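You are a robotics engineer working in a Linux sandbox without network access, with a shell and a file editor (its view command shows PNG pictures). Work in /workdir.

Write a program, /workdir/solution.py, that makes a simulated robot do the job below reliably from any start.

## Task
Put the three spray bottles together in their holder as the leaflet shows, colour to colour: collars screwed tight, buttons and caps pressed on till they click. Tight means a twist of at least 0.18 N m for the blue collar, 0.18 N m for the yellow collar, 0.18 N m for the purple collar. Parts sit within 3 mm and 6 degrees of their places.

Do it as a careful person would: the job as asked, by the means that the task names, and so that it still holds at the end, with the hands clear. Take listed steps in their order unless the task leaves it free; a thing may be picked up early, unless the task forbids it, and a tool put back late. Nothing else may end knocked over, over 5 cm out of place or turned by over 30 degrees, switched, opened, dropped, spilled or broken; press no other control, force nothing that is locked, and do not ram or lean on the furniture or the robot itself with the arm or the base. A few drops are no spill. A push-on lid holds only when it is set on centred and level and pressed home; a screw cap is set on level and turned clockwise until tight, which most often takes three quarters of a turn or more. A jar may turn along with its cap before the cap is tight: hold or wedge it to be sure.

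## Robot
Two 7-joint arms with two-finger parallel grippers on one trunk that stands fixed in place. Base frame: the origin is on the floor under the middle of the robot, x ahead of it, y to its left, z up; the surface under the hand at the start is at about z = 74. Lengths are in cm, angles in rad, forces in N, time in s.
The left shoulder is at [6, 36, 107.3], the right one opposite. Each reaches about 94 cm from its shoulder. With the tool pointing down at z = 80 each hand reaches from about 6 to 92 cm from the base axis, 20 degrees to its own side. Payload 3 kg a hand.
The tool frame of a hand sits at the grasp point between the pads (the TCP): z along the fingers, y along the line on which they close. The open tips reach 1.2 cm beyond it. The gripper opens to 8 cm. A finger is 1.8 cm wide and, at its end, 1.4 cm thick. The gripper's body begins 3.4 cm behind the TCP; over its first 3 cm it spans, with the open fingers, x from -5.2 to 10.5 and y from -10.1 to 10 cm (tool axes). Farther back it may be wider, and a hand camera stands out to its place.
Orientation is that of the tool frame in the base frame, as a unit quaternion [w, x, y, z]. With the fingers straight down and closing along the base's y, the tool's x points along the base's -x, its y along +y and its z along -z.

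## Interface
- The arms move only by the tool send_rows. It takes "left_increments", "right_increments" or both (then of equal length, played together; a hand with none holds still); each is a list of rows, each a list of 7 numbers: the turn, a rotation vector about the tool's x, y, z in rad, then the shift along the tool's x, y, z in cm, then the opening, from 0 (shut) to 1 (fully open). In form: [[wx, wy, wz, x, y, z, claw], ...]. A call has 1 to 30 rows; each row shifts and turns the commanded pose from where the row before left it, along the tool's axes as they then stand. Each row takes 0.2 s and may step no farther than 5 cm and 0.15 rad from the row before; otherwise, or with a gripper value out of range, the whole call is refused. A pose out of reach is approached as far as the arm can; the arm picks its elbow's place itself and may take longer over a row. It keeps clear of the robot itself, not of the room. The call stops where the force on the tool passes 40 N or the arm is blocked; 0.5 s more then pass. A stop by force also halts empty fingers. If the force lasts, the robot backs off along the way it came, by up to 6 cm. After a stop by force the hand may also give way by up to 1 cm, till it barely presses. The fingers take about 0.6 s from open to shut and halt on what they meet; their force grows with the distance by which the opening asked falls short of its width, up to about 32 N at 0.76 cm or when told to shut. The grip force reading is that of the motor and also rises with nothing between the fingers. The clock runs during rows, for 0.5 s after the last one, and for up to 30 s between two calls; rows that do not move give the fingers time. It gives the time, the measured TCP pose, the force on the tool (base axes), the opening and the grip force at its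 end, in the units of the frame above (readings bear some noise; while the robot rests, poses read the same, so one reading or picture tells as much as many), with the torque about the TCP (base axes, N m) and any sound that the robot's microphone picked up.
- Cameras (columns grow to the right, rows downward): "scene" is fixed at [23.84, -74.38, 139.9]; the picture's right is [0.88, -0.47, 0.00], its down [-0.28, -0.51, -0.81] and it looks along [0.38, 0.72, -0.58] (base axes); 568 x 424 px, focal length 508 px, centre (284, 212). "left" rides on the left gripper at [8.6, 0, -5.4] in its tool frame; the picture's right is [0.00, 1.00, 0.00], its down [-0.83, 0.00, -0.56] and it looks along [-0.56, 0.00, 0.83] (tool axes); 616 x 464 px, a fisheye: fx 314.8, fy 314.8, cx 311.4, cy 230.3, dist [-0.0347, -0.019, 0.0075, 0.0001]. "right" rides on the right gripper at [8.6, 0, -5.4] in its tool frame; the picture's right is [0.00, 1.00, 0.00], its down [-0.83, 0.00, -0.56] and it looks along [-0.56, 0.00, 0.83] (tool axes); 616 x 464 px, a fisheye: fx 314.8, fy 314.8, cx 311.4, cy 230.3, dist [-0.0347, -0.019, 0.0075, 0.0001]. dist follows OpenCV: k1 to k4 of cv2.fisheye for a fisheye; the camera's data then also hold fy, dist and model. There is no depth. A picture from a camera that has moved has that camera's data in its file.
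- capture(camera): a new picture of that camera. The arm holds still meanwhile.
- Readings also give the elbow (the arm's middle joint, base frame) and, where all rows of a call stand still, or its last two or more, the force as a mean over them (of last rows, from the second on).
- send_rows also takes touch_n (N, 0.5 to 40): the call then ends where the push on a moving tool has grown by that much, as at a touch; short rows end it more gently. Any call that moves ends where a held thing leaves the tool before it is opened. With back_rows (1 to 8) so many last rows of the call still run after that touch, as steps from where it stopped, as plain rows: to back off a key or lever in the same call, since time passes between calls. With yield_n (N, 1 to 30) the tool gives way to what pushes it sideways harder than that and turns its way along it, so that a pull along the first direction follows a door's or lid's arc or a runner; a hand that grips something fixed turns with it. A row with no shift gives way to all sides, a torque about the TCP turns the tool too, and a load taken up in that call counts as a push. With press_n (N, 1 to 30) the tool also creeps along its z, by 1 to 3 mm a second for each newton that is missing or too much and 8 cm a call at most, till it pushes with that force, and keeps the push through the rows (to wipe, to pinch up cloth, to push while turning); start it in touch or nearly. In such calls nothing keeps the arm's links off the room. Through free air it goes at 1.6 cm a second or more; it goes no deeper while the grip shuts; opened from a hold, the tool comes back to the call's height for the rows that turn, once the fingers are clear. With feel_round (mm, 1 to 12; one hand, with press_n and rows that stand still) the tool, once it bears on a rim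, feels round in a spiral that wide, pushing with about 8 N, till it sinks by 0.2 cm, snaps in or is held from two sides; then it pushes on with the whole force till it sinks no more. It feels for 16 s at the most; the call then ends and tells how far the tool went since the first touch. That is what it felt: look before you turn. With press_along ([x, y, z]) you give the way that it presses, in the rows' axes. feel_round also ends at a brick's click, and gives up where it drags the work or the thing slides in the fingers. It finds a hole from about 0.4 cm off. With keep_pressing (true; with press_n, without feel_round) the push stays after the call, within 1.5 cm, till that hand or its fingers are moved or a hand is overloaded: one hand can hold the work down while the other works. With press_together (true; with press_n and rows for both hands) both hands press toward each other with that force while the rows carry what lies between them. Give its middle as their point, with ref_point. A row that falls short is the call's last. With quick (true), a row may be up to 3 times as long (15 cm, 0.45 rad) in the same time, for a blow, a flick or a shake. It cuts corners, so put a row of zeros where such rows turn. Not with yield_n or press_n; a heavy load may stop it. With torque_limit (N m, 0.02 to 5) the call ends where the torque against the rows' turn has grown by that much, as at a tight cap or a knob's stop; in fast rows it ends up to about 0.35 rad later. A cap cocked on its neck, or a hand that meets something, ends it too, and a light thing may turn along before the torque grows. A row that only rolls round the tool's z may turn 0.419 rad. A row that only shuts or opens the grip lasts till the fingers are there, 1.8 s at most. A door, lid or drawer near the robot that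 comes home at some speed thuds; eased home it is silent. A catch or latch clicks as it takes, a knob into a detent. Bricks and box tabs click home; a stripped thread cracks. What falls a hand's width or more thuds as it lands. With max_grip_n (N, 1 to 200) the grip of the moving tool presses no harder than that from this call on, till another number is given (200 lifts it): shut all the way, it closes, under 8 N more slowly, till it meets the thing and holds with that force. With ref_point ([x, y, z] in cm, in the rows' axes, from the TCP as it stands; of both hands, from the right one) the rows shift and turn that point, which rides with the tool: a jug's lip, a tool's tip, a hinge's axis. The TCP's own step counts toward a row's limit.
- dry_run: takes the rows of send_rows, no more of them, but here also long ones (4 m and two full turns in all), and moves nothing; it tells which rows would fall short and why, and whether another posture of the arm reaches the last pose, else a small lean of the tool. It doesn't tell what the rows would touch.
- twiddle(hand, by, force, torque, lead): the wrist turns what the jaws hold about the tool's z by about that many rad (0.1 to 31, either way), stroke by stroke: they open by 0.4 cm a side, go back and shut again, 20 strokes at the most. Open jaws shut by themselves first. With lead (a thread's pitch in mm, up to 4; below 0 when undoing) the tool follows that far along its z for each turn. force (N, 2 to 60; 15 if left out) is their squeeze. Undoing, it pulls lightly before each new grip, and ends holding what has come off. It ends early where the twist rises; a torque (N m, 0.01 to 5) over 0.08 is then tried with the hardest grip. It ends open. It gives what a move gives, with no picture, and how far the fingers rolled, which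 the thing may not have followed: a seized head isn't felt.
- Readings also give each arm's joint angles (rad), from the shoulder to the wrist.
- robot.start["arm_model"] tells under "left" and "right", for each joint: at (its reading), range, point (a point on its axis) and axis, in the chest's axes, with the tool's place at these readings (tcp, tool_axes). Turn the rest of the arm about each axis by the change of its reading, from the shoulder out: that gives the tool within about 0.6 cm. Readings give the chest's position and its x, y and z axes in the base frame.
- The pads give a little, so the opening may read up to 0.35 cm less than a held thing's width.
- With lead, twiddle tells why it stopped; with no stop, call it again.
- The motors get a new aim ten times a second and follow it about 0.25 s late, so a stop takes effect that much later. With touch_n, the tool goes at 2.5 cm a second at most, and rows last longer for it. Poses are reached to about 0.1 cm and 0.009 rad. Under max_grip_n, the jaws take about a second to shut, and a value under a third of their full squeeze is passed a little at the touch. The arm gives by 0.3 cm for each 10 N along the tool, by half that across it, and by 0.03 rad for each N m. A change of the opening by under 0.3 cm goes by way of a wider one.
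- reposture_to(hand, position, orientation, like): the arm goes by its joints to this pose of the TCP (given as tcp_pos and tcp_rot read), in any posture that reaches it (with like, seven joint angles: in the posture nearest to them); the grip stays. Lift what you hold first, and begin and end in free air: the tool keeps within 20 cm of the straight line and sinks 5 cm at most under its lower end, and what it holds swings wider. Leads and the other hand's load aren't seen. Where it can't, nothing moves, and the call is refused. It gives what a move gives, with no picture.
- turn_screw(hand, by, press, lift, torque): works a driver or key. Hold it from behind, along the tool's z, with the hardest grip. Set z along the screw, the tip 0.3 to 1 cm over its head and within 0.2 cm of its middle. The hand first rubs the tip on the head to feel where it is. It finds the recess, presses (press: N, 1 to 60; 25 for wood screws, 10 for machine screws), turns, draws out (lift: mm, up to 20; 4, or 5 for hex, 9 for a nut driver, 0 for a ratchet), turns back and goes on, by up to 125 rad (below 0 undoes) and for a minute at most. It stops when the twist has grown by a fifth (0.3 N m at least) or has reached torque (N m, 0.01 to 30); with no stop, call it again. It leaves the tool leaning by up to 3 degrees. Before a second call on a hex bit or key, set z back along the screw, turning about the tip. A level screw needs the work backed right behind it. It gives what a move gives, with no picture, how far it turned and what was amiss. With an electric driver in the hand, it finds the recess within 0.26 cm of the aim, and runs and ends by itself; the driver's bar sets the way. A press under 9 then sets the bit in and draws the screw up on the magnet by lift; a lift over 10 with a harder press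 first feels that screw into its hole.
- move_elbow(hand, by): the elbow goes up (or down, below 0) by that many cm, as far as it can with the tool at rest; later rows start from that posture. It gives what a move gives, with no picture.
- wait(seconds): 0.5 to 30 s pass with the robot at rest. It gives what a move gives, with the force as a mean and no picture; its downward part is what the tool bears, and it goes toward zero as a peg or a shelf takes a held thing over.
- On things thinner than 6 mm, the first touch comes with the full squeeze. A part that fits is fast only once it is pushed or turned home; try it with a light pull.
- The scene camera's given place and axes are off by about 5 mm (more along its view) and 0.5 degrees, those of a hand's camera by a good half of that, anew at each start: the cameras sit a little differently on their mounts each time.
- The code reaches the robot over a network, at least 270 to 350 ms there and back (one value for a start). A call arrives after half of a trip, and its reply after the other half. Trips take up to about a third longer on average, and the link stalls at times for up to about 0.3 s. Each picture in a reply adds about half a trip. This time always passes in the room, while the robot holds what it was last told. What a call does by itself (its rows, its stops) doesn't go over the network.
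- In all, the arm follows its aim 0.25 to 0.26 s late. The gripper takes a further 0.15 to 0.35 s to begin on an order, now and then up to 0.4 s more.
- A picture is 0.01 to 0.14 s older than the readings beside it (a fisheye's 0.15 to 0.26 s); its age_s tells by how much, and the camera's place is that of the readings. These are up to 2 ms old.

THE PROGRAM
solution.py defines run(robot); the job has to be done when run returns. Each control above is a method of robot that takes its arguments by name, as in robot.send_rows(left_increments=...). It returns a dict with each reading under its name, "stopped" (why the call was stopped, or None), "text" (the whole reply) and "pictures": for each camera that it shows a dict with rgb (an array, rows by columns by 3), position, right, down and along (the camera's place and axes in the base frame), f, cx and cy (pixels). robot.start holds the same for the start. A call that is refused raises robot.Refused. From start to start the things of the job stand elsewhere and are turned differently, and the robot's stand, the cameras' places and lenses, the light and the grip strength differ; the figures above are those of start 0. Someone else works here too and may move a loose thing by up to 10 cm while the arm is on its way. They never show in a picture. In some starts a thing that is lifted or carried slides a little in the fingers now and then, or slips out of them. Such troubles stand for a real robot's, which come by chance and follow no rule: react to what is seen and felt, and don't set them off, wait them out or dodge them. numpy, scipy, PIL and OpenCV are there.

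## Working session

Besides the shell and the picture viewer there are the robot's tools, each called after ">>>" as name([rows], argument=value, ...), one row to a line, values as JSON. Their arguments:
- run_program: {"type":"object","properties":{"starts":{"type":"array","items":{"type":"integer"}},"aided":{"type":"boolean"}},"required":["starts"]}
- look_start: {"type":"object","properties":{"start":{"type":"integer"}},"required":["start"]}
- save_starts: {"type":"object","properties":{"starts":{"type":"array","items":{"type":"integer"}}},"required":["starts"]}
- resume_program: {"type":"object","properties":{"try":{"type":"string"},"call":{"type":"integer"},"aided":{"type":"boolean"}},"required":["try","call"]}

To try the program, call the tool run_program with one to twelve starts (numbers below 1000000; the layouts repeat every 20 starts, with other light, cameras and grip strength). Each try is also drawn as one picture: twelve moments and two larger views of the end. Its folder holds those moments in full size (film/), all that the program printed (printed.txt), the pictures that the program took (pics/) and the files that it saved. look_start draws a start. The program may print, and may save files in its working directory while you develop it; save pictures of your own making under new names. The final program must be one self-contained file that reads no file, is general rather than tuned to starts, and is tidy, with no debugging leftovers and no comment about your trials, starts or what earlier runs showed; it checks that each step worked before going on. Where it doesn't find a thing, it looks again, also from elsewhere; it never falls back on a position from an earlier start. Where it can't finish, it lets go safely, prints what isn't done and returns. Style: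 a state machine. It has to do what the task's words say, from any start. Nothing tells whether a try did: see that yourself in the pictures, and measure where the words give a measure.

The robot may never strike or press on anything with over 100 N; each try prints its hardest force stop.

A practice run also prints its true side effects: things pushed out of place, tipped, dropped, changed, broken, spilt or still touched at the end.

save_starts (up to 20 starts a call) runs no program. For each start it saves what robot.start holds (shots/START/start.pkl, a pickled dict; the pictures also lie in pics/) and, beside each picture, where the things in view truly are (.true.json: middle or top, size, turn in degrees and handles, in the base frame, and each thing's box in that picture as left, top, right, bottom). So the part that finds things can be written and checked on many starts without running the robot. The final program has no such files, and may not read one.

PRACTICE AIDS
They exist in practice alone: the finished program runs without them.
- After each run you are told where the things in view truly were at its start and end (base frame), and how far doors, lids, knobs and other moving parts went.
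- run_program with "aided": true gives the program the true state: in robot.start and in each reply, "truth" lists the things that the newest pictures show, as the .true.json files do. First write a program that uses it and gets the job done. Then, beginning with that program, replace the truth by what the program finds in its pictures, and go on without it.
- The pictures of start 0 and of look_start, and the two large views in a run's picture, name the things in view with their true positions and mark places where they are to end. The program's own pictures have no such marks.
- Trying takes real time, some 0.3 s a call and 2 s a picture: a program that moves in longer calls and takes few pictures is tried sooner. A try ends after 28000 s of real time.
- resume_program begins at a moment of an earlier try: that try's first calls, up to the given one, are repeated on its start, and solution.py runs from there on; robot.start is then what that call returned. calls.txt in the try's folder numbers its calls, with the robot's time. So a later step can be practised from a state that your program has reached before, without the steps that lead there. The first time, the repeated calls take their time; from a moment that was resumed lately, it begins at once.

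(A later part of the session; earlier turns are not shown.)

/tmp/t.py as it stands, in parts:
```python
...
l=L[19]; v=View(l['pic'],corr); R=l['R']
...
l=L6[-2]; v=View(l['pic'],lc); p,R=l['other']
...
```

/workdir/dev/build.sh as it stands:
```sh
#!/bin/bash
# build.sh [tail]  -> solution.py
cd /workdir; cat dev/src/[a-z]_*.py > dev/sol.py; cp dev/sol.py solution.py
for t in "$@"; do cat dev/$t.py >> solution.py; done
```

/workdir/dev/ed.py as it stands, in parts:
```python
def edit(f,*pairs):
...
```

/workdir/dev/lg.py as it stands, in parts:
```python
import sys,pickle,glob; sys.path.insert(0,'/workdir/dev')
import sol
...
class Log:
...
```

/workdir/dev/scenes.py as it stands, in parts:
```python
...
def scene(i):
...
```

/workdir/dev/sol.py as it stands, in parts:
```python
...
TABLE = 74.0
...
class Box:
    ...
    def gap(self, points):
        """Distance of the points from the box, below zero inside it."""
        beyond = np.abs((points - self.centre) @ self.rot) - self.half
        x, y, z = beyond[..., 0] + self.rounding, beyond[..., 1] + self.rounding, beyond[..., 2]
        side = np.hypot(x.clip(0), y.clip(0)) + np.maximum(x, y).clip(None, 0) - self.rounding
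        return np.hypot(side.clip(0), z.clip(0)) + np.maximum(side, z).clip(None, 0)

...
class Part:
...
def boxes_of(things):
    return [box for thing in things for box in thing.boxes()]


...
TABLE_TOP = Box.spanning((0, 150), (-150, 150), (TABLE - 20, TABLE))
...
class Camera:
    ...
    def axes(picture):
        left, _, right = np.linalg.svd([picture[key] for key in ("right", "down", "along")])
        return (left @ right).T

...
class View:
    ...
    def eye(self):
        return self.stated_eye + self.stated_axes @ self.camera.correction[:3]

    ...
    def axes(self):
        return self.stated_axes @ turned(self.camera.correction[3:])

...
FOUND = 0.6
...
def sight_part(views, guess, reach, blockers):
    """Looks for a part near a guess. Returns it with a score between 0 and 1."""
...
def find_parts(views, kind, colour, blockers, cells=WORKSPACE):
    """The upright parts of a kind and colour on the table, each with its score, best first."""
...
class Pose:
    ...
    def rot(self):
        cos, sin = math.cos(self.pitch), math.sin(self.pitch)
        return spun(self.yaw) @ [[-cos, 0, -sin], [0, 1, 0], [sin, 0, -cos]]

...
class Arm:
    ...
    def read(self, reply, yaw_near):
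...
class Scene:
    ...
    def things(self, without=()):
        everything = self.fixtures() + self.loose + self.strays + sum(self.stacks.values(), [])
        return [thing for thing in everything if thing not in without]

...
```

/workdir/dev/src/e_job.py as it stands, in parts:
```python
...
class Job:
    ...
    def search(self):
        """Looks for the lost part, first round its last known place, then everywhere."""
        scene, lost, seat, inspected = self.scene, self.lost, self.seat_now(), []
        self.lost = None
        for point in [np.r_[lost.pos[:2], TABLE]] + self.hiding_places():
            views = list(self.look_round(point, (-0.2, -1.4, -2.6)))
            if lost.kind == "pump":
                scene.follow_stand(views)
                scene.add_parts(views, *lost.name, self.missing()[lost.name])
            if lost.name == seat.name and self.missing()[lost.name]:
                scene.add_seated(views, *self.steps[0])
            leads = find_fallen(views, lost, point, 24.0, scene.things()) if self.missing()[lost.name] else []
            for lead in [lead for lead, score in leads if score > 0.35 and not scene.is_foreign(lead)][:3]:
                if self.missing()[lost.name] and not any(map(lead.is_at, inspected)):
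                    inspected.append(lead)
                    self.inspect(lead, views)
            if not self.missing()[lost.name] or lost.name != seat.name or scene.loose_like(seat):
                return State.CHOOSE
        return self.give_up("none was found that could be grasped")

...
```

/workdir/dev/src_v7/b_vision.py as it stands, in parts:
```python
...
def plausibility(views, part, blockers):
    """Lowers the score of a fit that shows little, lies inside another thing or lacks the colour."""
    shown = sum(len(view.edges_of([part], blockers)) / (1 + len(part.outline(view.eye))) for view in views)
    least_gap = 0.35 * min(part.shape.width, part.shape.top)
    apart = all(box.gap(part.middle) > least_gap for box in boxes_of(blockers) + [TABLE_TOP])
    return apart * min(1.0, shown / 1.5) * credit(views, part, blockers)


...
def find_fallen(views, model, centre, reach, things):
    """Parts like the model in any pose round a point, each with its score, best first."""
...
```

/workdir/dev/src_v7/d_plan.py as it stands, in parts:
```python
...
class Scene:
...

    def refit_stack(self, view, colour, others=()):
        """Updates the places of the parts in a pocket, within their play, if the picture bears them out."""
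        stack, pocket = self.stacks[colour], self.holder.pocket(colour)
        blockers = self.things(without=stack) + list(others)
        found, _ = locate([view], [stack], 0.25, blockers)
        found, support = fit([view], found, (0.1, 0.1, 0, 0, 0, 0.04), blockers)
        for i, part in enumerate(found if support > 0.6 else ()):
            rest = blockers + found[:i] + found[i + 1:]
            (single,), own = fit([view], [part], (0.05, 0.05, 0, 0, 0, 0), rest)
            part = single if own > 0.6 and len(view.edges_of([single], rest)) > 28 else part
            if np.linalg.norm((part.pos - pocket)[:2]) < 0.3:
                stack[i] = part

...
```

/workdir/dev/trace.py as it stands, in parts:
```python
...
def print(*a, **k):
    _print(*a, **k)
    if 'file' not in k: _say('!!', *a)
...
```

```bash
cd /workdir; export OMP_NUM_THREADS=1 OPENBLAS_NUM_THREADS=1; cat > /tmp/e.py <<'E'
import sys; sys.path.insert(0,'/workdir/dev')
from ed import edit
edit('b_vision.py',
('''    """Lowers the score of a fit that shows little, lies inside another thing or lacks the colour."""
''','''    """Lowers the score of a fit that shows little, lacks the colour or lies in what could be taken for it."""
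'''),
('''    apart = all(box.gap(part.middle) > least_gap for box in boxes_of(blockers) + [TABLE_TOP])
''','''    rivals = [thing for thing in blockers if not isinstance(thing, Part) or thing.colour == part.colour]
    apart = all(box.gap(part.middle) > least_gap for box in boxes_of(rivals) + [TABLE_TOP])
'''))
E
cat > /tmp/v.py <<'E'
import sys; sys.path.insert(0,'/workdir/dev')
from lg import *
L=Log('036_start219')
for ids,c,r in (((21,22,23),[37.8,-2.5,74],24),((24,25,26,27),[33.12,-8.28,78.6],6),((34,35,36,37),[32,-9.5,76],6),((41,42,43,44),[33.33,-11,76],6)):
    vs=[L[i] for i in ids]; things=[t for t in vs[0].scene.things() if t not in vs[0].scene.strays]
    for name,th in (('stale',things),('fresh',[t for t in things if getattr(t,'name',0)!=('cap','blue')])):
        f=find_fallen(vs,Part('bottle','yellow',np.array(c,float)),np.array(c,float),r,th)
        print(ids,name,*[f'{p.middle} {p.rot[:,2]} {s:.2f}|' for p,s in f[:2]])
E
python3 /tmp/v.py; python3 /tmp/e.py; dev/build.sh trace; python3 /tmp/v.py
```

```text
(21, 22, 23) stale [33.11 -8.28 78.62] [ 0.  0. -1.] 0.46| [40.1  -0.68 81.81] [ 0.  0. -1.] 0.26|
(21, 22, 23) fresh [ 33.34 -11.18  76.06] [ 0.48 -0.87  0.  ] 0.92| [ 33.34 -11.18  76.06] [ 0.49 -0.87  0.  ] 0.92|
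(24, 25, 26, 27) stale [33.16 -8.62 78.62] [-0. -0. -1.] 0.36| [33.43 -8.74 78.62] [ 0.  0. -1.] 0.35|
(24, 25, 26, 27) fresh [ 33.36 -11.16  76.06] [ 0.49 -0.87  0.  ] 0.91| [ 33.36 -11.16  76.06] [ 0.49 -0.87  0.  ] 0.91|
(34, 35, 36, 37) stale [32.95 -9.21 78.62] [-0. -0. -1.] 0.37| [33.47 -9.98 78.62] [ 0.  0. -1.] 0.32|
(34, 35, 36, 37) fresh [ 33.37 -11.16  76.06] [ 0.49 -0.87  0.  ] 0.91| [ 33.37 -11.16  76.06] [ 0.49 -0.87  0.  ] 0.91|
(41, 42, 43, 44) stale [ 34.25 -10.11  78.62] [-0. -0. -1.] 0.35|
(41, 42, 43, 44) fresh [ 33.36 -11.15  76.06] [ 0.48 -0.88  0.  ] 0.89|
(21, 22, 23) stale [ 33.4  -11.27  76.06] [-0.52  0.85 -0.  ] 0.57| [40.1  -0.68 81.81] [ 0.  0. -1.] 0.26|
(21, 22, 23) fresh [ 33.34 -11.18  76.06] [ 0.48 -0.87  0.  ] 0.92| [ 33.34 -11.18  76.06] [ 0.49 -0.87  0.  ] 0.92|
(24, 25, 26, 27) stale [ 33.37 -11.16  76.06] [ 0.49 -0.87  0.  ] 0.73| [ 33.37 -11.16  76.06] [ 0.49 -0.87  0.  ] 0.73|
(24, 25, 26, 27) fresh [ 33.36 -11.16  76.06] [ 0.49 -0.87  0.  ] 0.91| [ 33.36 -11.16  76.06] [ 0.49 -0.87  0.  ] 0.91|
(34, 35, 36, 37) stale [ 33.37 -11.16  76.06] [ 0.49 -0.87  0.  ] 0.87| [ 33.37 -11.16  76.06] [ 0.49 -0.87  0.  ] 0.87|
(34, 35, 36, 37) fresh [ 33.37 -11.16  76.06] [ 0.49 -0.87  0.  ] 0.91| [ 33.37 -11.16  76.06] [ 0.49 -0.87  0.  ] 0.91|
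(41, 42, 43, 44) stale [ 33.37 -11.15  76.06] [ 0.48 -0.87  0.  ] 0.88|
(41, 42, 43, 44) fresh [ 33.36 -11.15  76.06] [ 0.48 -0.88  0.  ] 0.89|
```

```bash
cd /workdir; export OMP_NUM_THREADS=1 OPENBLAS_NUM_THREADS=1; cat > /tmp/e.py <<'E'
import sys; sys.path.insert(0,'/workdir/dev')
from ed import edit
edit('d_plan.py',
('''    def refit_stack(self''','''    def follow_neighbours(self, views, point):
        """Notes the new places of upright parts round a point that have been pushed aside."""
        for part in self.loose:
            if part.kind == "pump" or part.tilt > 0.1 or np.linalg.norm(part.pos - point) > 20:
                continue
            others = self.things(without=[part])
            if sight_part(views, part, 0.5, others)[1] < 0.4:
                for new, score in find_parts(views, *part.name, others)[:1]:
                    if score > FOUND and np.linalg.norm(new.pos - part.pos) < 12:
                        part.pos, part.rot = new.pos, new.rot

    def refit_stack(self'''))
edit('e_job.py',
('''            if lost.kind == "pump":
                scene.follow_stand''','''            scene.follow_neighbours(views, point)
            if lost.kind == "pump":
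                scene.follow_stand'''))
E
python3 /tmp/e.py; dev/build.sh trace; cat > dev/t_neigh.py <<'E'
import sys; sys.path.insert(0,'/workdir/dev')
from lg import *
import glob,time
for f in sorted(glob.glob('/workdir/runs/03[0-6]*/log.pkl')):
    run=f.split('/')[3]; L=Log(run); tags=[l['tag'] for l in L.L]
    for i in range(1,len(L)-2):
        if tags[i]=='search' and tags[i-1]!='search' and tags[i+2]=='search':
            vs=[L[j] for j in (i,i+1,i+2)]; sc=vs[0].scene
            v=vs[0]; ray=v.axes[:,2]; point=v.eye+ray*(TABLE-v.eye[2])/ray[2]
            old=[p.pos.copy() for p in sc.loose]; t=time.time(); sc.follow_neighbours(vs,point); t=time.time()-t
            for p,o in zip(sc.loose,old):
                tr=[np.array(x['centre']) for x in vs[2].truth if x['name'].endswith(p.kind) and (p.colour=='white' or p.colour in x['name'])]
                if not tr or p.kind=='pump': continue
                e=lambda q:min(np.linalg.norm((c-q)[:2]) for c in tr)
                if np.any(p.pos!=o) or (e(o)>0.8 and np.linalg.norm(o-point)<20): print(run,i,p,o,'->',p.pos,f'err {e(o):.2f} -> {e(p.pos):.2f}  {t:.1f}s',flush=True)
E
timeout 550 python3 dev/t_neigh.py
```

```text
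035_start222 37 blue collar [53.11  4.5  74.  ] -> [53.11  4.5  74.  ] err 1.00 -> 1.00  0.3s
035_start222 45 blue collar [53.11  4.5  74.  ] -> [53.11  4.5  74.  ] err 1.00 -> 1.00  0.3s
035_start222 70 blue collar [53.11  4.5  74.  ] -> [53.11  4.5  74.  ] err 1.00 -> 1.00  0.2s
035_start224 17 yellow bottle [60.07  6.98 74.  ] -> [60.07  6.98 74.  ] err 0.88 -> 0.88  0.4s
035_start224 25 yellow bottle [60.07  6.98 74.  ] -> [60.07  6.98 74.  ] err 0.96 -> 0.96  0.4s
035_start226 45 blue collar [64.03 -7.5  74.  ] -> [67.15 -7.55 74.  ] err 3.17 -> 0.07  0.5s
035_start226 61 blue collar [64.03 -7.5  74.  ] -> [67.19 -7.56 74.  ] err 3.17 -> 0.06  0.4s
035_start226 77 blue collar [64.03 -7.5  74.  ] -> [67.15 -7.56 74.  ] err 3.17 -> 0.08  0.6s
036_start219 21 blue cap [ 35.78 -12.82  74.  ] -> [ 33.32 -17.44  74.  ] err 5.16 -> 0.09  0.6s
036_start219 65 blue cap [ 35.78 -12.82  74.  ] -> [ 33.19 -17.43  74.  ] err 5.16 -> 0.21  0.4s
```

```bash
cd /workdir; dev/build.sh trace; python3 -c "import ast;ast.parse(open('solution.py').read())"; awk 'length>118' dev/sol.py | wc -l
```

```text
0
```

>>> run_program(starts=[230,231,232,233,234,235,237,238,239,243,247,256], aided=true)

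```text
start 230: the program ran to its end; ended at 1083 s after 448 calls; force stops 0; side effects: none; picture: runs/042_start230/film.png
truly, at the start (base frame, cm): blue bottle middle [57.7, 22.5, 78.6], turned 95.0 degrees; spray pump middle [57.6, -27.3, 80.9], turned -87.0 degrees; yellow bottle middle [66.3, 33.9, 78.6], turned 79.0 degrees; spray pump middle [57.9, -32.8, 80.9], turned -87.0 degrees; purple bottle middle [45.2, 47.4, 78.6], turned -13.0 degrees; spray pump middle [58.2, -38.3, 80.9], turned -87.0 degrees; blue collar middle [32.3, 9.6, 75.1], turned -7.0 degrees; spray button middle [34.8, -11.2, 74.7], turned 85.0 degrees; blue cap middle [43.5, -2.4, 75.8], turned -24.0 degrees; yellow collar middle [42.7, 23.2, 75.1], turned 105.0 degrees; spray button middle [60.2, -12.7, 74.7], turned -80.0 degrees; yellow cap middle [44.0, -19.4, 75.8], turned 112.0 degrees; purple collar middle [48.5, 34.9, 75.1], turned 162.0 degrees; spray button middle [56.8, -17.0, 74.7], turned -146.0 degrees; purple cap middle [67.1, -35.7, 75.8], turned -139.0 degrees; blue sock peg middle [56.4, 59.1, 78.8], turned -90.0 degrees
truly, at the end (base frame, cm): blue bottle middle [48.8, 6.5, 79.4], turned 0.0 degrees; spray pump middle [48.8, 6.5, 81.2], turned -67.0 degrees; yellow bottle middle [48.8, -2.0, 79.4], turned -1.0 degrees; spray pump middle [48.8, -1.9, 81.2], turned -51.0 degrees; purple bottle middle [48.8, -10.5, 79.4], turned -1.0 degrees; spray pump middle [48.8, -10.5, 81.2], turned -58.0 degrees; blue collar middle [48.8, 6.5, 83.9], turned -132.0 degrees; blue cap middle [48.8, 6.5, 86.4], turned 150.0 degrees; yellow collar middle [48.8, -2.0, 83.9], turned 69.0 degrees; spray button middle [48.8, -1.9, 86.6], turned -153.0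 degrees; yellow cap middle [48.8, -2.0, 86.4], turned 125.0 degrees; purple collar middle [48.8, -10.5, 83.9], turned 116.0 degrees; spray button middle [48.8, -10.5, 86.6], turned -146.0 degrees; purple cap middle [48.8, -10.5, 86.4], turned 83.0 degrees; blue sock peg middle [56.4, 59.1, 78.8], turned -90.0 degrees; blue sock peg middle [56.4, 63.7, 78.8], turned -90.0 degrees
all three bottles are put together

start 231: the program ran to its end; ended at 1033 s after 450 calls; force stops 0; side effects: none; picture: runs/042_start231/film.png
truly, at the start (base frame, cm): blue bottle middle [51.5, 29.0, 78.6], turned -145.0 degrees; spray pump middle [49.1, -30.0, 80.9], turned -115.0 degrees; yellow bottle middle [43.5, 13.9, 78.6], turned 138.0 degrees; spray pump middle [46.8, -34.9, 80.9], turned -115.0 degrees; purple bottle middle [34.1, 13.1, 78.6], turned 48.0 degrees; spray pump middle [44.4, -39.9, 80.9], turned -115.0 degrees; blue collar middle [41.0, 22.4, 75.1], turned -21.0 degrees; spray button middle [55.3, 5.7, 74.7], turned -50.0 degrees; blue cap middle [57.8, -20.1, 75.8], turned 4.0 degrees; yellow collar middle [67.4, 11.7, 75.1], turned -27.0 degrees; spray button middle [32.5, -3.9, 74.7], turned 67.0 degrees; yellow cap middle [34.7, -14.4, 75.8], turned -154.0 degrees; purple collar middle [38.9, 38.7, 75.1], turned 44.0 degrees; spray button middle [53.5, -4.7, 74.7], turned -95.0 degrees; purple cap middle [68.1, -13.9, 75.8], turned -53.0 degrees; pump stand middle [46.8, -34.9, 78.8], turned -115.0 degrees
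truly, at the end (base frame, cm): blue bottle middle [48.8, 6.5, 79.4], turned 180.0 degrees; spray pump middle [48.8, -2.1, 81.2], turned -85.0 degrees; yellow bottle middle [48.8, -2.0, 79.4], turned 178.0 degrees; spray pump middle [48.8, 6.5, 81.2], turned -80.0 degrees; purple bottle middle [48.8, -10.5, 79.4], turned -2.0 degrees; spray pump middle [48.8, -10.5, 81.2], turned -78.0 degrees; blue collar middle [48.8, 6.5, 83.9], turned -47.0 degrees; spray button middle [48.7, -10.5, 86.6], turned -28.0 degrees; blue cap middle [48.8, 6.5, 86.4], turned 48.0 degrees; yellow collar middle [48.8, -2.0, 83.9], turned -69.0 degrees; spray button middle [48.8, 6.5, 86.6], turned -146.0 degrees; yellow cap middle [48.8, -2.0, 86.4], turned -153.0 degrees; purple collar middle [48.8, -10.5, 83.9], turned -17.0 degrees; spray button middle [48.8, -2.1, 86.6], turned 150.0 degrees; purple cap middle [48.8, -10.5, 86.4], turned -45.0 degrees; blue sock peg middle [56.4, 59.1, 78.8], turned -90.0 degrees
grasp: the yellow collar was not between the fingers
all three bottles are put together

start 232: the program ran to its end; ended at 957 s after 388 calls; force stops 0; side effects: none; picture: runs/042_start232/film.png
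truly, at the start (base frame, cm): blue bottle middle [41.8, 3.5, 78.6], turned 70.0 degrees; spray pump middle [53.9, -30.0, 80.9], turned -87.0 degrees; yellow bottle middle [58.2, 11.5, 78.6], turned -130.0 degrees; spray pump middle [54.2, -35.5, 80.9], turned -87.0 degrees; purple bottle middle [37.6, 26.4, 78.6], turned 57.0 degrees; spray pump middle [54.5, -41.0, 80.9], turned -87.0 degrees; blue collar middle [54.4, -4.1, 75.1], turned 161.0 degrees; spray button middle [41.2, -17.9, 74.7], turned 88.0 degrees; blue cap middle [58.6, -20.3, 75.8], turned 110.0 degrees; yellow collar middle [38.6, 18.9, 75.1], turned -152.0 degrees; spray button middle [42.3, -43.8, 74.7], turned -79.0 degrees; yellow cap middle [45.2, -29.7, 75.8], turned 161.0 degrees; purple collar middle [34.5, -13.2, 75.1], turned 74.0 degrees; spray button middle [32.0, -31.6, 74.7], turned 99.0 degrees; purple cap middle [40.9, -37.7, 75.8], turned -165.0 degrees; pump stand middle [54.2, -35.5, 78.8], turned -87.0 degrees
truly, at the end (base frame, cm): blue bottle middle [48.8, 1.5, 79.4], turned 0.0 degrees; spray pump middle [48.8, 1.4, 81.2], turned -50.0 degrees; yellow bottle middle [48.8, -7.0, 79.4], turned 179.0 degrees; spray pump middle [48.7, -15.6, 81.2], turned -69.0 degrees; purple bottle middle [48.8, -15.5, 79.4], turned -2.0 degrees; spray pump middle [48.8, -7.0, 81.2], turned -59.0 degrees; blue collar middle [48.8, 1.5, 83.9], turned -175.0 degrees; spray button middle [48.8, -7.0, 86.6], turned 33.0 degrees; blue cap middle [48.8, 1.5, 86.4], turned 76.0 degrees; yellow collar middle [48.8, -7.0, 83.9], turned 174.0 degrees; spray button middle [48.8, 1.4, 86.6], turned -99.0 degrees; yellow cap middle [48.8, -7.0, 86.4], turned -157.0 degrees; purple collar middle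 [48.8, -15.5, 83.9], turned 140.0 degrees; spray button middle [48.7, -15.6, 86.6], turned 111.0 degrees; purple cap middle [48.8, -15.5, 86.4], turned -145.0 degrees; blue sock peg middle [56.4, 54.1, 78.8], turned -90.0 degrees
all three bottles are put together

start 233: the program ran to its end; ended at 1012 s after 429 calls; force stops 0; side effects: none; picture: runs/042_start233/film.png
truly, at the start (base frame, cm): blue bottle middle [58.6, 36.7, 78.6], turned 85.0 degrees; spray pump middle [66.2, -28.1, 80.9], turned -70.0 degrees; yellow bottle middle [82.0, 16.1, 78.6], turned -49.0 degrees; spray pump middle [68.0, -33.3, 80.9], turned -70.0 degrees; purple bottle middle [60.6, 25.4, 78.6], turned -2.0 degrees; spray pump middle [69.9, -38.5, 80.9], turned -70.0 degrees; blue collar middle [40.2, 15.5, 75.1], turned -95.0 degrees; spray button middle [43.1, -33.0, 74.7], turned 16.0 degrees; blue cap middle [36.5, -21.3, 75.8], turned -40.0 degrees; yellow collar middle [45.2, 0.3, 75.1], turned 172.0 degrees; spray button middle [43.5, -38.5, 74.7], turned 105.0 degrees; yellow cap middle [56.5, -38.2, 75.8], turned 103.0 degrees; purple collar middle [67.1, 4.3, 75.1], turned 102.0 degrees; spray button middle [47.9, -12.1, 74.7], turned -93.0 degrees; purple cap middle [46.8, 7.4, 75.8], turned 41.0 degrees; pump stand middle [68.0, -33.3, 78.8], turned -70.0 degrees
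truly, at the end (base frame, cm): blue bottle middle [53.8, 1.5, 79.4], turned 0.0 degrees; spray pump middle [53.9, -15.5, 81.2], turned -57.0 degrees; yellow bottle middle [53.8, -7.0, 79.4], turned -92.0 degrees; purple bottle middle [53.8, -15.5, 79.4], turned -1.0 degrees; spray pump middle [53.8, -7.0, 81.2], turned -47.0 degrees; blue collar middle [53.8, 1.5, 83.9], turned 175.0 degrees; blue cap middle [53.8, 1.5, 86.4], turned -174.0 degrees; yellow collar middle [53.8, -7.0, 83.9], turned 168.0 degrees; spray button middle [53.8, -7.0, 86.6], turned 140.0 degrees; yellow cap middle [53.8, -7.0, 86.4], turned 128.0 degrees; purple collar middle [53.8, -15.5, 83.9], turned 76.0 degrees; spray button middle [53.9, -15.5, 86.6], turned -138.0 degrees; purple cap middle [53.8, -15.5, 86.4], turned 75.0 degrees; dryer arm middle [42.9, 60.4, 75.9], turned -90.0 degrees; dryer arm middle [38.1, 60.4, 75.9], turned -90.0 degrees; dryer arm middle [47.7, 60.4, 75.9], turned -90.0 degrees
all three bottles are put together

start 234: the program ran to its end; ended at 881 s after 388 calls; force stops 0; side effects: none; picture: runs/042_start234/film.png
truly, at the start (base frame, cm): blue bottle middle [47.6, 25.8, 78.6], turned 138.0 degrees; spray pump middle [60.1, -19.1, 80.9], turned -109.0 degrees; yellow bottle middle [28.7, 11.4, 78.6], turned -128.0 degrees; spray pump middle [58.3, -24.3, 80.9], turned -109.0 degrees; purple bottle middle [51.2, 5.1, 78.6], turned -114.0 degrees; spray pump middle [56.5, -29.5, 80.9], turned -109.0 degrees; blue collar middle [62.7, 4.3, 75.1], turned -161.0 degrees; spray button middle [59.2, -9.9, 74.7], turned 135.0 degrees; blue cap middle [34.8, -25.4, 75.8], turned -44.0 degrees; yellow collar middle [33.2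, 32.2, 75.1], turned 2.0 degrees; spray button middle [33.2, -11.3, 74.7], turned -13.0 degrees; yellow cap middle [27.6, -25.4, 75.8], turned 29.0 degrees; purple collar middle [35.1, -3.4, 75.1], turned 62.0 degrees; spray button middle [35.0, -16.5, 74.7], turned 4.0 degrees; purple cap middle [53.3, -4.0, 75.8], turned -161.0 degrees; pump stand middle [58.3, -24.3, 78.8], turned -109.0 degrees
truly, at the end (base frame, cm): blue bottle middle [43.8, 11.5, 79.4], turned 90.0 degrees; spray pump middle [43.7, 11.5, 81.2], turned -80.0 degrees; yellow bottle middle [43.8, 3.0, 79.4], turned 178.0 degrees; purple bottle middle [43.8, -5.5, 79.4], turned -91.0 degrees; blue collar middle [43.8, 11.5, 83.9], turned -144.0 degrees; spray button middle [43.8, -5.5, 86.6], turned 133.0 degrees; blue cap middle [43.8, 11.5, 86.4], turned -10.0 degrees; yellow collar middle [43.8, 3.0, 83.9], turned -45.0 degrees; spray button middle [43.7, 11.5, 86.6], turned 22.0 degrees; yellow cap middle [43.8, 3.0, 86.4], turned 40.0 degrees; purple collar middle [43.8, -5.5, 83.9], turned 3.0 degrees; spray button middle [43.8, 3.0, 86.6], turned 16.0 degrees; purple cap middle [43.8, -5.5, 86.4], turned 108.0 degrees; peg stand middle [53.8, 71.0, 77.4], turned -90.0 degrees; pump stand middle [58.3, -24.3, 78.8], turned -109.0 degrees
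all three bottles are put together

start 235: the program ran to its end; ended at 1002 s after 411 calls; force stops 0; side effects: none; picture: runs/042_start235/film.png
truly, at the start (base frame, cm): blue bottle middle [47.5, 18.2, 78.6], turned -134.0 degrees; spray pump middle [64.4, -40.3, 80.9], turned -84.0 degrees; yellow bottle middle [72.6, -7.8, 78.6], turned 78.0 degrees; spray pump middle [65.0, -45.7, 80.9], turned -84.0 degrees; purple bottle middle [53.4, 7.0, 78.6], turned -163.0 degrees; spray pump middle [65.6, -51.2, 80.9], turned -84.0 degrees; blue collar middle [48.2, -5.9, 75.1], turned -104.0 degrees; spray button middle [53.0, 0.0, 74.7], turned 94.0 degrees; blue cap middle [54.7, -54.3, 75.8], turned -36.0 degrees; yellow collar middle [73.0, 5.4, 75.1], turned 61.0 degrees; spray button middle [49.7, -16.1, 74.7], turned 102.0 degrees; yellow cap middle [48.8, -33.7, 75.8], turned 83.0 degrees; purple collar middle [61.5, 20.3, 75.1], turned 12.0 degrees; spray button middle [74.4, -21.1, 74.7], turned 65.0 degrees; purple cap middle [50.3, -28.1, 75.8], turned -93.0 degrees; pump stand middle [65.0, -45.7, 78.8], turned -84.0 degrees
truly, at the end (base frame, cm): blue bottle middle [58.8, -3.5, 79.4], turned 179.0 degrees; yellow bottle middle [58.8, -11.9, 79.4], turned 90.0 degrees; spray pump middle [58.8, -11.9, 81.2], turned -56.0 degrees; purple bottle middle [58.8, -20.5, 79.4], turned 178.0 degrees; spray pump middle [58.8, -20.5, 81.2], turned -59.0 degrees; blue collar middle [58.8, -3.5, 83.9], turned -95.0 degrees; blue cap middle [58.8, -3.5, 86.4], turned 2.0 degrees; yellow collar middle [58.8, -11.9, 83.9], turned 46.0 degrees; spray button middle [58.8, -11.9, 86.6], turned 115.0 degrees; yellow cap middle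 [58.8, -11.9, 86.4], turned 82.0 degrees; purple collar middle [58.8, -20.5, 83.9], turned -26.0 degrees; spray button middle [58.9, -3.4, 86.6], turned 81.0 degrees; purple cap middle [58.8, -20.5, 86.4], turned -82.0 degrees; dryer arm middle [43.1, 55.5, 75.9], turned -90.0 degrees; arm rest middle [50.3, 55.0, 75.2], turned -90.0 degrees; pump stand middle [65.0, -45.5, 78.8], turned -83.0 degrees
grasp: the yellow collar was not between the fingers
all three bottles are put together

start 237: the program ran to its end; ended at 1358 s after 533 calls; force stops 0; side effects: none; picture: runs/042_start237/film.png
truly, at the start (base frame, cm): blue bottle middle [58.9, 23.9, 78.6], turned 38.0 degrees; spray pump middle [70.0, -25.7, 80.9], turned -91.0 degrees; yellow bottle middle [66.6, 14.6, 78.6], turned -104.0 degrees; spray pump middle [69.9, -31.2, 80.9], turned -91.0 degrees; purple bottle middle [66.8, 22.8, 78.6], turned 126.0 degrees; spray pump middle [69.8, -36.7, 80.9], turned -91.0 degrees; blue collar middle [65.2, -6.2, 75.1], turned -151.0 degrees; spray button middle [72.1, -15.6, 74.7], turned -165.0 degrees; blue cap middle [72.1, -6.9, 75.8], turned 84.0 degrees; yellow collar middle [53.0, -2.1, 75.1], turned 67.0 degrees; spray button middle [48.4, -14.5, 74.7], turned 112.0 degrees; yellow cap middle [54.4, -31.9, 75.8], turned -21.0 degrees; purple collar middle [78.4, 35.8, 75.1], turned 52.0 degrees; spray button middle [43.0, -12.1, 74.7], turned 131.0 degrees; purple cap middle [64.8, -17.0, 75.8], turned 23.0 degrees; pump stand middle [69.9, -31.2, 78.8], turned -91.0 degrees
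truly, at the end (base frame, cm): blue bottle middle [58.8, 6.5, 79.4], turned -1.0 degrees; spray pump middle [58.9, -2.1, 81.2], turned -70.0 degrees; yellow bottle middle [58.8, -2.1, 79.4], turned 180.0 degrees; spray pump middle [58.8, 6.5, 81.2], turned -58.0 degrees; purple bottle middle [58.8, -10.5, 79.4], turned 88.0 degrees; blue collar middle [58.8, 6.5, 83.9], turned -108.0 degrees; spray button middle [58.8, -10.6, 86.6], turned -62.0 degrees; blue cap middle [58.8, 6.5, 86.4], turned 96.0 degrees; yellow collar middle [58.8, -2.1, 83.9], turned 10.0 degrees; spray button middle [58.8, 6.5, 86.6], turned 90.0 degrees; yellow cap middle [58.8, -2.1, 86.4], turned 2.0 degrees; purple collar middle [58.8, -10.5, 83.9], turned -6.0 degrees; spray button middle [58.9, -2.1, 86.6], turned -126.0 degrees; purple cap middle [58.8, -10.5, 86.4], turned -23.0 degrees; dryer arm middle [43.1, 65.4, 75.9], turned -90.0 degrees; dryer arm middle [47.9, 65.4, 75.9], turned -90.0 degrees
carry: the pump has left the fingers
carry: the pump has left the fingers
carry: the pump has left the fingers
all three bottles are put together

start 238: the program ran to its end; ended at 1058 s after 447 calls; force stops 0; side effects: none; picture: runs/042_start238/film.png
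truly, at the start (base frame, cm): blue bottle middle [55.2, 51.9, 78.6], turned -138.0 degrees; spray pump middle [53.1, -18.2, 80.9], turned -85.0 degrees; yellow bottle middle [56.9, 44.4, 78.6], turned 126.0 degrees; spray pump middle [53.6, -23.6, 80.9], turned -85.0 degrees; purple bottle middle [64.4, 24.0, 78.6], turned -97.0 degrees; spray pump middle [54.0, -29.1, 80.9], turned -85.0 degrees; blue collar middle [69.3, 7.0, 75.1], turned -24.0 degrees; spray button middle [64.1, -14.2, 74.7], turned -67.0 degrees; blue cap middle [40.3, -29.5, 75.8], turned -39.0 degrees; yellow collar middle [37.9, 30.8, 75.1], turned 130.0 degrees; spray button middle [49.0, -37.8, 74.7], turned -133.0 degrees; yellow cap middle [60.3, -2.3, 75.8], turned 126.0 degrees; purple collar middle [48.4, 19.7, 75.1], turned 48.0 degrees; spray button middle [70.2, 0.7, 74.7], turned 138.0 degrees; purple cap middle [39.0, -19.9, 75.8], turned 60.0 degrees; pump stand middle [53.6, -23.6, 78.8], turned -85.0 degrees
truly, at the end (base frame, cm): blue bottle middle [53.8, 11.5, 79.4], turned -91.0 degrees; spray pump middle [53.8, 11.5, 81.2], turned -62.0 degrees; yellow bottle middle [53.8, 3.0, 79.4], turned 89.0 degrees; spray pump middle [53.9, -5.5, 81.2], turned -67.0 degrees; purple bottle middle [53.9, -5.5, 79.4], turned 180.0 degrees; spray pump middle [53.8, 3.0, 81.2], turned -52.0 degrees; blue collar middle [53.8, 11.5, 83.9], turned -37.0 degrees; blue cap middle [53.8, 11.5, 86.4], turned -32.0 degrees; yellow collar middle [53.8, 3.0, 83.9], turned -99.0 degrees; spray button middle [53.9, -5.5, 86.6], turned -1.0 degrees; yellow cap middle [53.8, 3.0, 86.4], turned -10.0 degrees; purple collar middle [53.9, -5.5, 83.9], turned 13.0 degrees; spray button middle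 [53.8, 11.5, 86.6], turned 139.0 degrees; purple cap middle [53.9, -5.5, 86.4], turned -35.0 degrees; dryer arm middle [42.9, 70.4, 75.9], turned -90.0 degrees; blue sock peg middle [61.4, 64.1, 78.8], turned -90.0 degrees
seat: the yellow cap does not go home
all three bottles are put together

start 239: the program ran to its end; ended at 1421 s after 547 calls; force stops 0; side effects: none; picture: runs/042_start239/film.png
truly, at the start (base frame, cm): blue bottle middle [50.0, -2.5, 78.6], turned -94.0 degrees; spray pump middle [54.7, -16.5, 80.9], turned -73.0 degrees; yellow bottle middle [33.2, -3.1, 78.6], turned -138.0 degrees; spray pump middle [56.3, -21.7, 80.9], turned -73.0 degrees; purple bottle middle [41.0, 39.4, 78.6], turned 82.0 degrees; spray pump middle [57.9, -27.0, 80.9], turned -73.0 degrees; blue collar middle [55.4, 4.3, 75.1], turned -118.0 degrees; spray button middle [31.5, -35.6, 74.7], turned 166.0 degrees; blue cap middle [35.8, -12.7, 75.8], turned 158.0 degrees; yellow collar middle [35.7, 25.7, 75.1], turned 162.0 degrees; spray button middle [35.7, -34.5, 74.7], turned 54.0 degrees; yellow cap middle [37.9, 5.2, 75.8], turned 1.0 degrees; purple collar middle [31.8, 5.7, 75.1], turned -11.0 degrees; spray button middle [49.6, -9.2, 74.7], turned 49.0 degrees; purple cap middle [45.1, -24.8, 75.8], turned -140.0 degrees; pump stand middle [56.3, -21.7, 78.8], turned -73.0 degrees
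truly, at the end (base frame, cm): blue bottle middle [43.8, 6.5, 79.4], turned 180.0 degrees; yellow bottle middle [43.8, -2.0, 79.4], turned -91.0 degrees; spray pump middle [43.8, -10.5, 81.2], turned -57.0 degrees; purple bottle middle [43.8, -10.5, 79.4], turned 88.0 degrees; spray pump middle [43.8, -2.0, 81.2], turned -47.0 degrees; blue collar middle [43.8, 6.5, 83.9], turned 148.0 degrees; spray button middle [43.8, -2.0, 86.6], turned -149.0 degrees; blue cap middle [43.8, 6.5, 86.4], turned 124.0 degrees; yellow collar middle [43.8, -2.0, 83.9], turned 129.0 degrees; yellow cap middle [43.8, -2.0, 86.4], turned 46.0 degrees; purple collar middle [43.8, -10.5, 83.9], turned -49.0 degrees; spray button middle [49.6, -9.2, 74.7], turned 49.0 degrees; purple cap middle [45.1, -24.8, 75.8], turned -140.0 degrees; pump stand middle [56.2, -21.7, 78.8], turned -73.0 degrees
grasp: the yellow collar was not between the fingers
there is no room to grasp the button
not done: button of the purple bottle: none was found that could be grasped; cap of the purple bottle

start 243: the program ran to its end; ended at 903 s after 380 calls; force stops 0; side effects: none; picture: runs/042_start243/film.png
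truly, at the start (base frame, cm): blue bottle middle [51.7, -7.2, 78.6], turned 50.0 degrees; spray pump middle [49.4, -31.3, 80.9], turned -77.0 degrees; yellow bottle middle [59.1, -20.3, 78.6], turned 39.0 degrees; spray pump middle [50.6, -36.6, 80.9], turned -77.0 degrees; purple bottle middle [38.9, 10.4, 78.6], turned 85.0 degrees; spray pump middle [51.8, -42.0, 80.9], turned -77.0 degrees; blue collar middle [35.9, -13.2, 75.1], turned -55.0 degrees; spray button middle [25.1, -52.6, 74.7], turned -174.0 degrees; blue cap middle [61.3, -30.2, 75.8], turned 43.0 degrees; yellow collar middle [31.5, 1.6, 75.1], turned 40.0 degrees; spray button middle [54.0, -48.9, 74.7], turned 29.0 degrees; yellow cap middle [32.9, -51.3, 75.8], turned -46.0 degrees; purple collar middle [27.3, 11.2, 75.1], turned 134.0 degrees; spray button middle [39.7, -43.2, 74.7], turned 8.0 degrees; purple cap middle [38.4, -28.3, 75.8], turned -38.0 degrees; pump stand middle [50.6, -36.6, 78.8], turned -77.0 degrees
truly, at the end (base frame, cm): blue bottle middle [43.8, -3.5, 79.4], turned 90.0 degrees; yellow bottle middle [43.8, -12.0, 79.4], turned 90.0 degrees; spray pump middle [43.8, -20.5, 81.2], turned -59.0 degrees; purple bottle middle [43.8, -20.5, 79.4], turned 89.0 degrees; spray pump middle [43.7, -12.0, 81.2], turned -47.0 degrees; blue collar middle [43.8, -3.5, 83.9], turned -114.0 degrees; blue cap middle [43.8, -3.5, 86.4], turned -50.0 degrees; yellow collar middle [43.8, -12.0, 83.9], turned 24.0 degrees; yellow cap middle [43.8, -12.0, 86.4], turned 55.0 degrees; purple collar middle [43.8, -20.5, 83.9], turned -105.0 degrees; spray button middle [43.8, -3.5, 86.6], turned 64.0 degrees; purple cap middle [43.8, -20.5, 86.4], turned -38.0 degrees; blue sock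 peg middle [51.4, 53.7, 78.8], turned -90.0 degrees; yellow sock peg middle [51.4, 58.3, 78.8], turned -90.0 degrees; dryer arm middle [42.5, 55.4, 75.9], turned -90.0 degrees; dryer arm middle [37.7, 55.4, 75.9], turned -90.0 degrees
all three bottles are put together

start 247: the program ran to its end; ended at 1074 s after 440 calls; force stops 0; side effects: none; picture: runs/042_start247/film.png
truly, at the start (base frame, cm): blue bottle middle [58.4, 17.3, 78.6], turned -176.0 degrees; spray pump middle [61.0, -34.8, 80.9], turned -88.0 degrees; yellow bottle middle [47.2, 9.7, 78.6], turned 9.0 degrees; spray pump middle [61.1, -40.3, 80.9], turned -88.0 degrees; purple bottle middle [59.3, -8.3, 78.6], turned 172.0 degrees; spray pump middle [61.3, -45.8, 80.9], turned -88.0 degrees; blue collar middle [30.5, -16.0, 75.1], turned -163.0 degrees; spray button middle [53.4, -14.8, 74.7], turned 115.0 degrees; blue cap middle [32.7, -23.7, 75.8], turned -132.0 degrees; yellow collar middle [27.5, -7.6, 75.1], turned 80.0 degrees; spray button middle [38.4, -18.6, 74.7], turned 124.0 degrees; yellow cap middle [44.6, -31.7, 75.8], turned 162.0 degrees; purple collar middle [33.1, 1.8, 75.1], turned 13.0 degrees; spray button middle [68.0, -47.7, 74.7], turned -81.0 degrees; purple cap middle [39.6, -44.4, 75.8], turned 151.0 degrees; pump stand middle [61.1, -40.3, 78.8], turned -88.0 degrees
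truly, at the end (base frame, cm): blue bottle middle [43.9, -3.5, 79.4], turned 90.0 degrees; spray pump middle [43.8, -12.0, 81.2], turned -59.0 degrees; yellow bottle middle [43.8, -12.0, 79.4], turned -2.0 degrees; spray pump middle [43.9, -3.5, 81.2], turned -46.0 degrees; purple bottle middle [43.8, -20.5, 79.4], turned 178.0 degrees; blue collar middle [43.9, -3.5, 83.9], turned -154.0 degrees; spray button middle [43.9, -3.5, 86.6], turned -153.0 degrees; blue cap middle [43.9, -3.5, 86.4], turned -110.0 degrees; yellow collar middle [43.8, -12.0, 83.9], turned 75.0 degrees; spray button middle [43.8, -12.0, 86.6], turned 48.0 degrees; yellow cap middle [43.8, -12.0, 86.4], turned 161.0 degrees; purple collar middle [43.8, -20.5, 83.9], turned -4.0 degrees; purple cap middle [43.8, -20.5, 86.4], turned -177.0 degrees; yellow sock peg middle [51.4, 58.3, 78.8], turned -90.0 degrees; dryer arm middle [42.5, 55.5, 75.9], turned -90.0 degrees; dryer arm middle [37.7, 55.5, 75.9], turned -90.0 degrees
carry: the purple bottle has left the fingers
all three bottles are put together

start 256: the program ran to its end; ended at 1095 s after 471 calls; force stops 0; side effects: none; picture: runs/042_start256/film.png
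truly, at the start (base frame, cm): blue bottle middle [39.1, 35.8, 78.6], turned 2.0 degrees; spray pump middle [41.8, -21.2, 80.9], turned -60.0 degrees; yellow bottle middle [47.0, 30.6, 78.6], turned 49.0 degrees; spray pump middle [44.5, -25.9, 80.9], turned -60.0 degrees; purple bottle middle [32.7, 23.5, 78.6], turned 106.0 degrees; spray pump middle [47.3, -30.7, 80.9], turned -60.0 degrees; blue collar middle [33.0, 13.4, 75.1], turned -89.0 degrees; spray button middle [39.0, -4.9, 74.7], turned 30.0 degrees; blue cap middle [64.3, -36.1, 75.8], turned -4.0 degrees; yellow collar middle [35.1, 43.7, 75.1], turned 71.0 degrees; spray button middle [37.7, 14.1, 74.7], turned -3.0 degrees; yellow cap middle [72.1, -18.2, 75.8], turned -150.0 degrees; purple collar middle [51.9, 45.1, 75.1], turned 79.0 degrees; spray button middle [33.0, 7.1, 74.7], turned 36.0 degrees; purple cap middle [58.6, -21.1, 75.8], turned 81.0 degrees; spray leaflet middle [69.7, 14.2, 87.3], turned -101.0 degrees
truly, at the end (base frame, cm): blue bottle middle [43.8, 11.5, 79.4], turned -91.0 degrees; spray pump middle [43.7, 11.5, 81.2], turned -35.0 degrees; yellow bottle middle [43.8, 3.1, 79.4], turned 0.0 degrees; spray pump middle [43.8, 3.1, 81.2], turned -37.0 degrees; purple bottle middle [43.8, -5.5, 79.4], turned 89.0 degrees; spray pump middle [43.9, -5.5, 81.2], turned -30.0 degrees; blue collar middle [43.8, 11.5, 83.9], turned -71.0 degrees; spray button middle [43.8, 3.1, 86.6], turned 8.0 degrees; blue cap middle [43.8, 11.5, 86.4], turned 123.0 degrees; yellow collar middle [43.8, 3.1, 83.9], turned 0.0 degrees; spray button middle [43.9, -5.5, 86.6], turned -149.0 degrees; yellow cap middle [43.8, 3.1, 86.4], turned -173.0 degrees; purple collar middle [43.8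, -5.5, 83.9], turned 20.0 degrees; spray button middle [43.7, 11.5, 86.6], turned 25.0 degrees; purple cap middle [43.8, -5.5, 86.4], turned 73.0 degrees; pump stand middle [44.5, -26.0, 78.8], turned -60.0 degrees
all three bottles are put together
```

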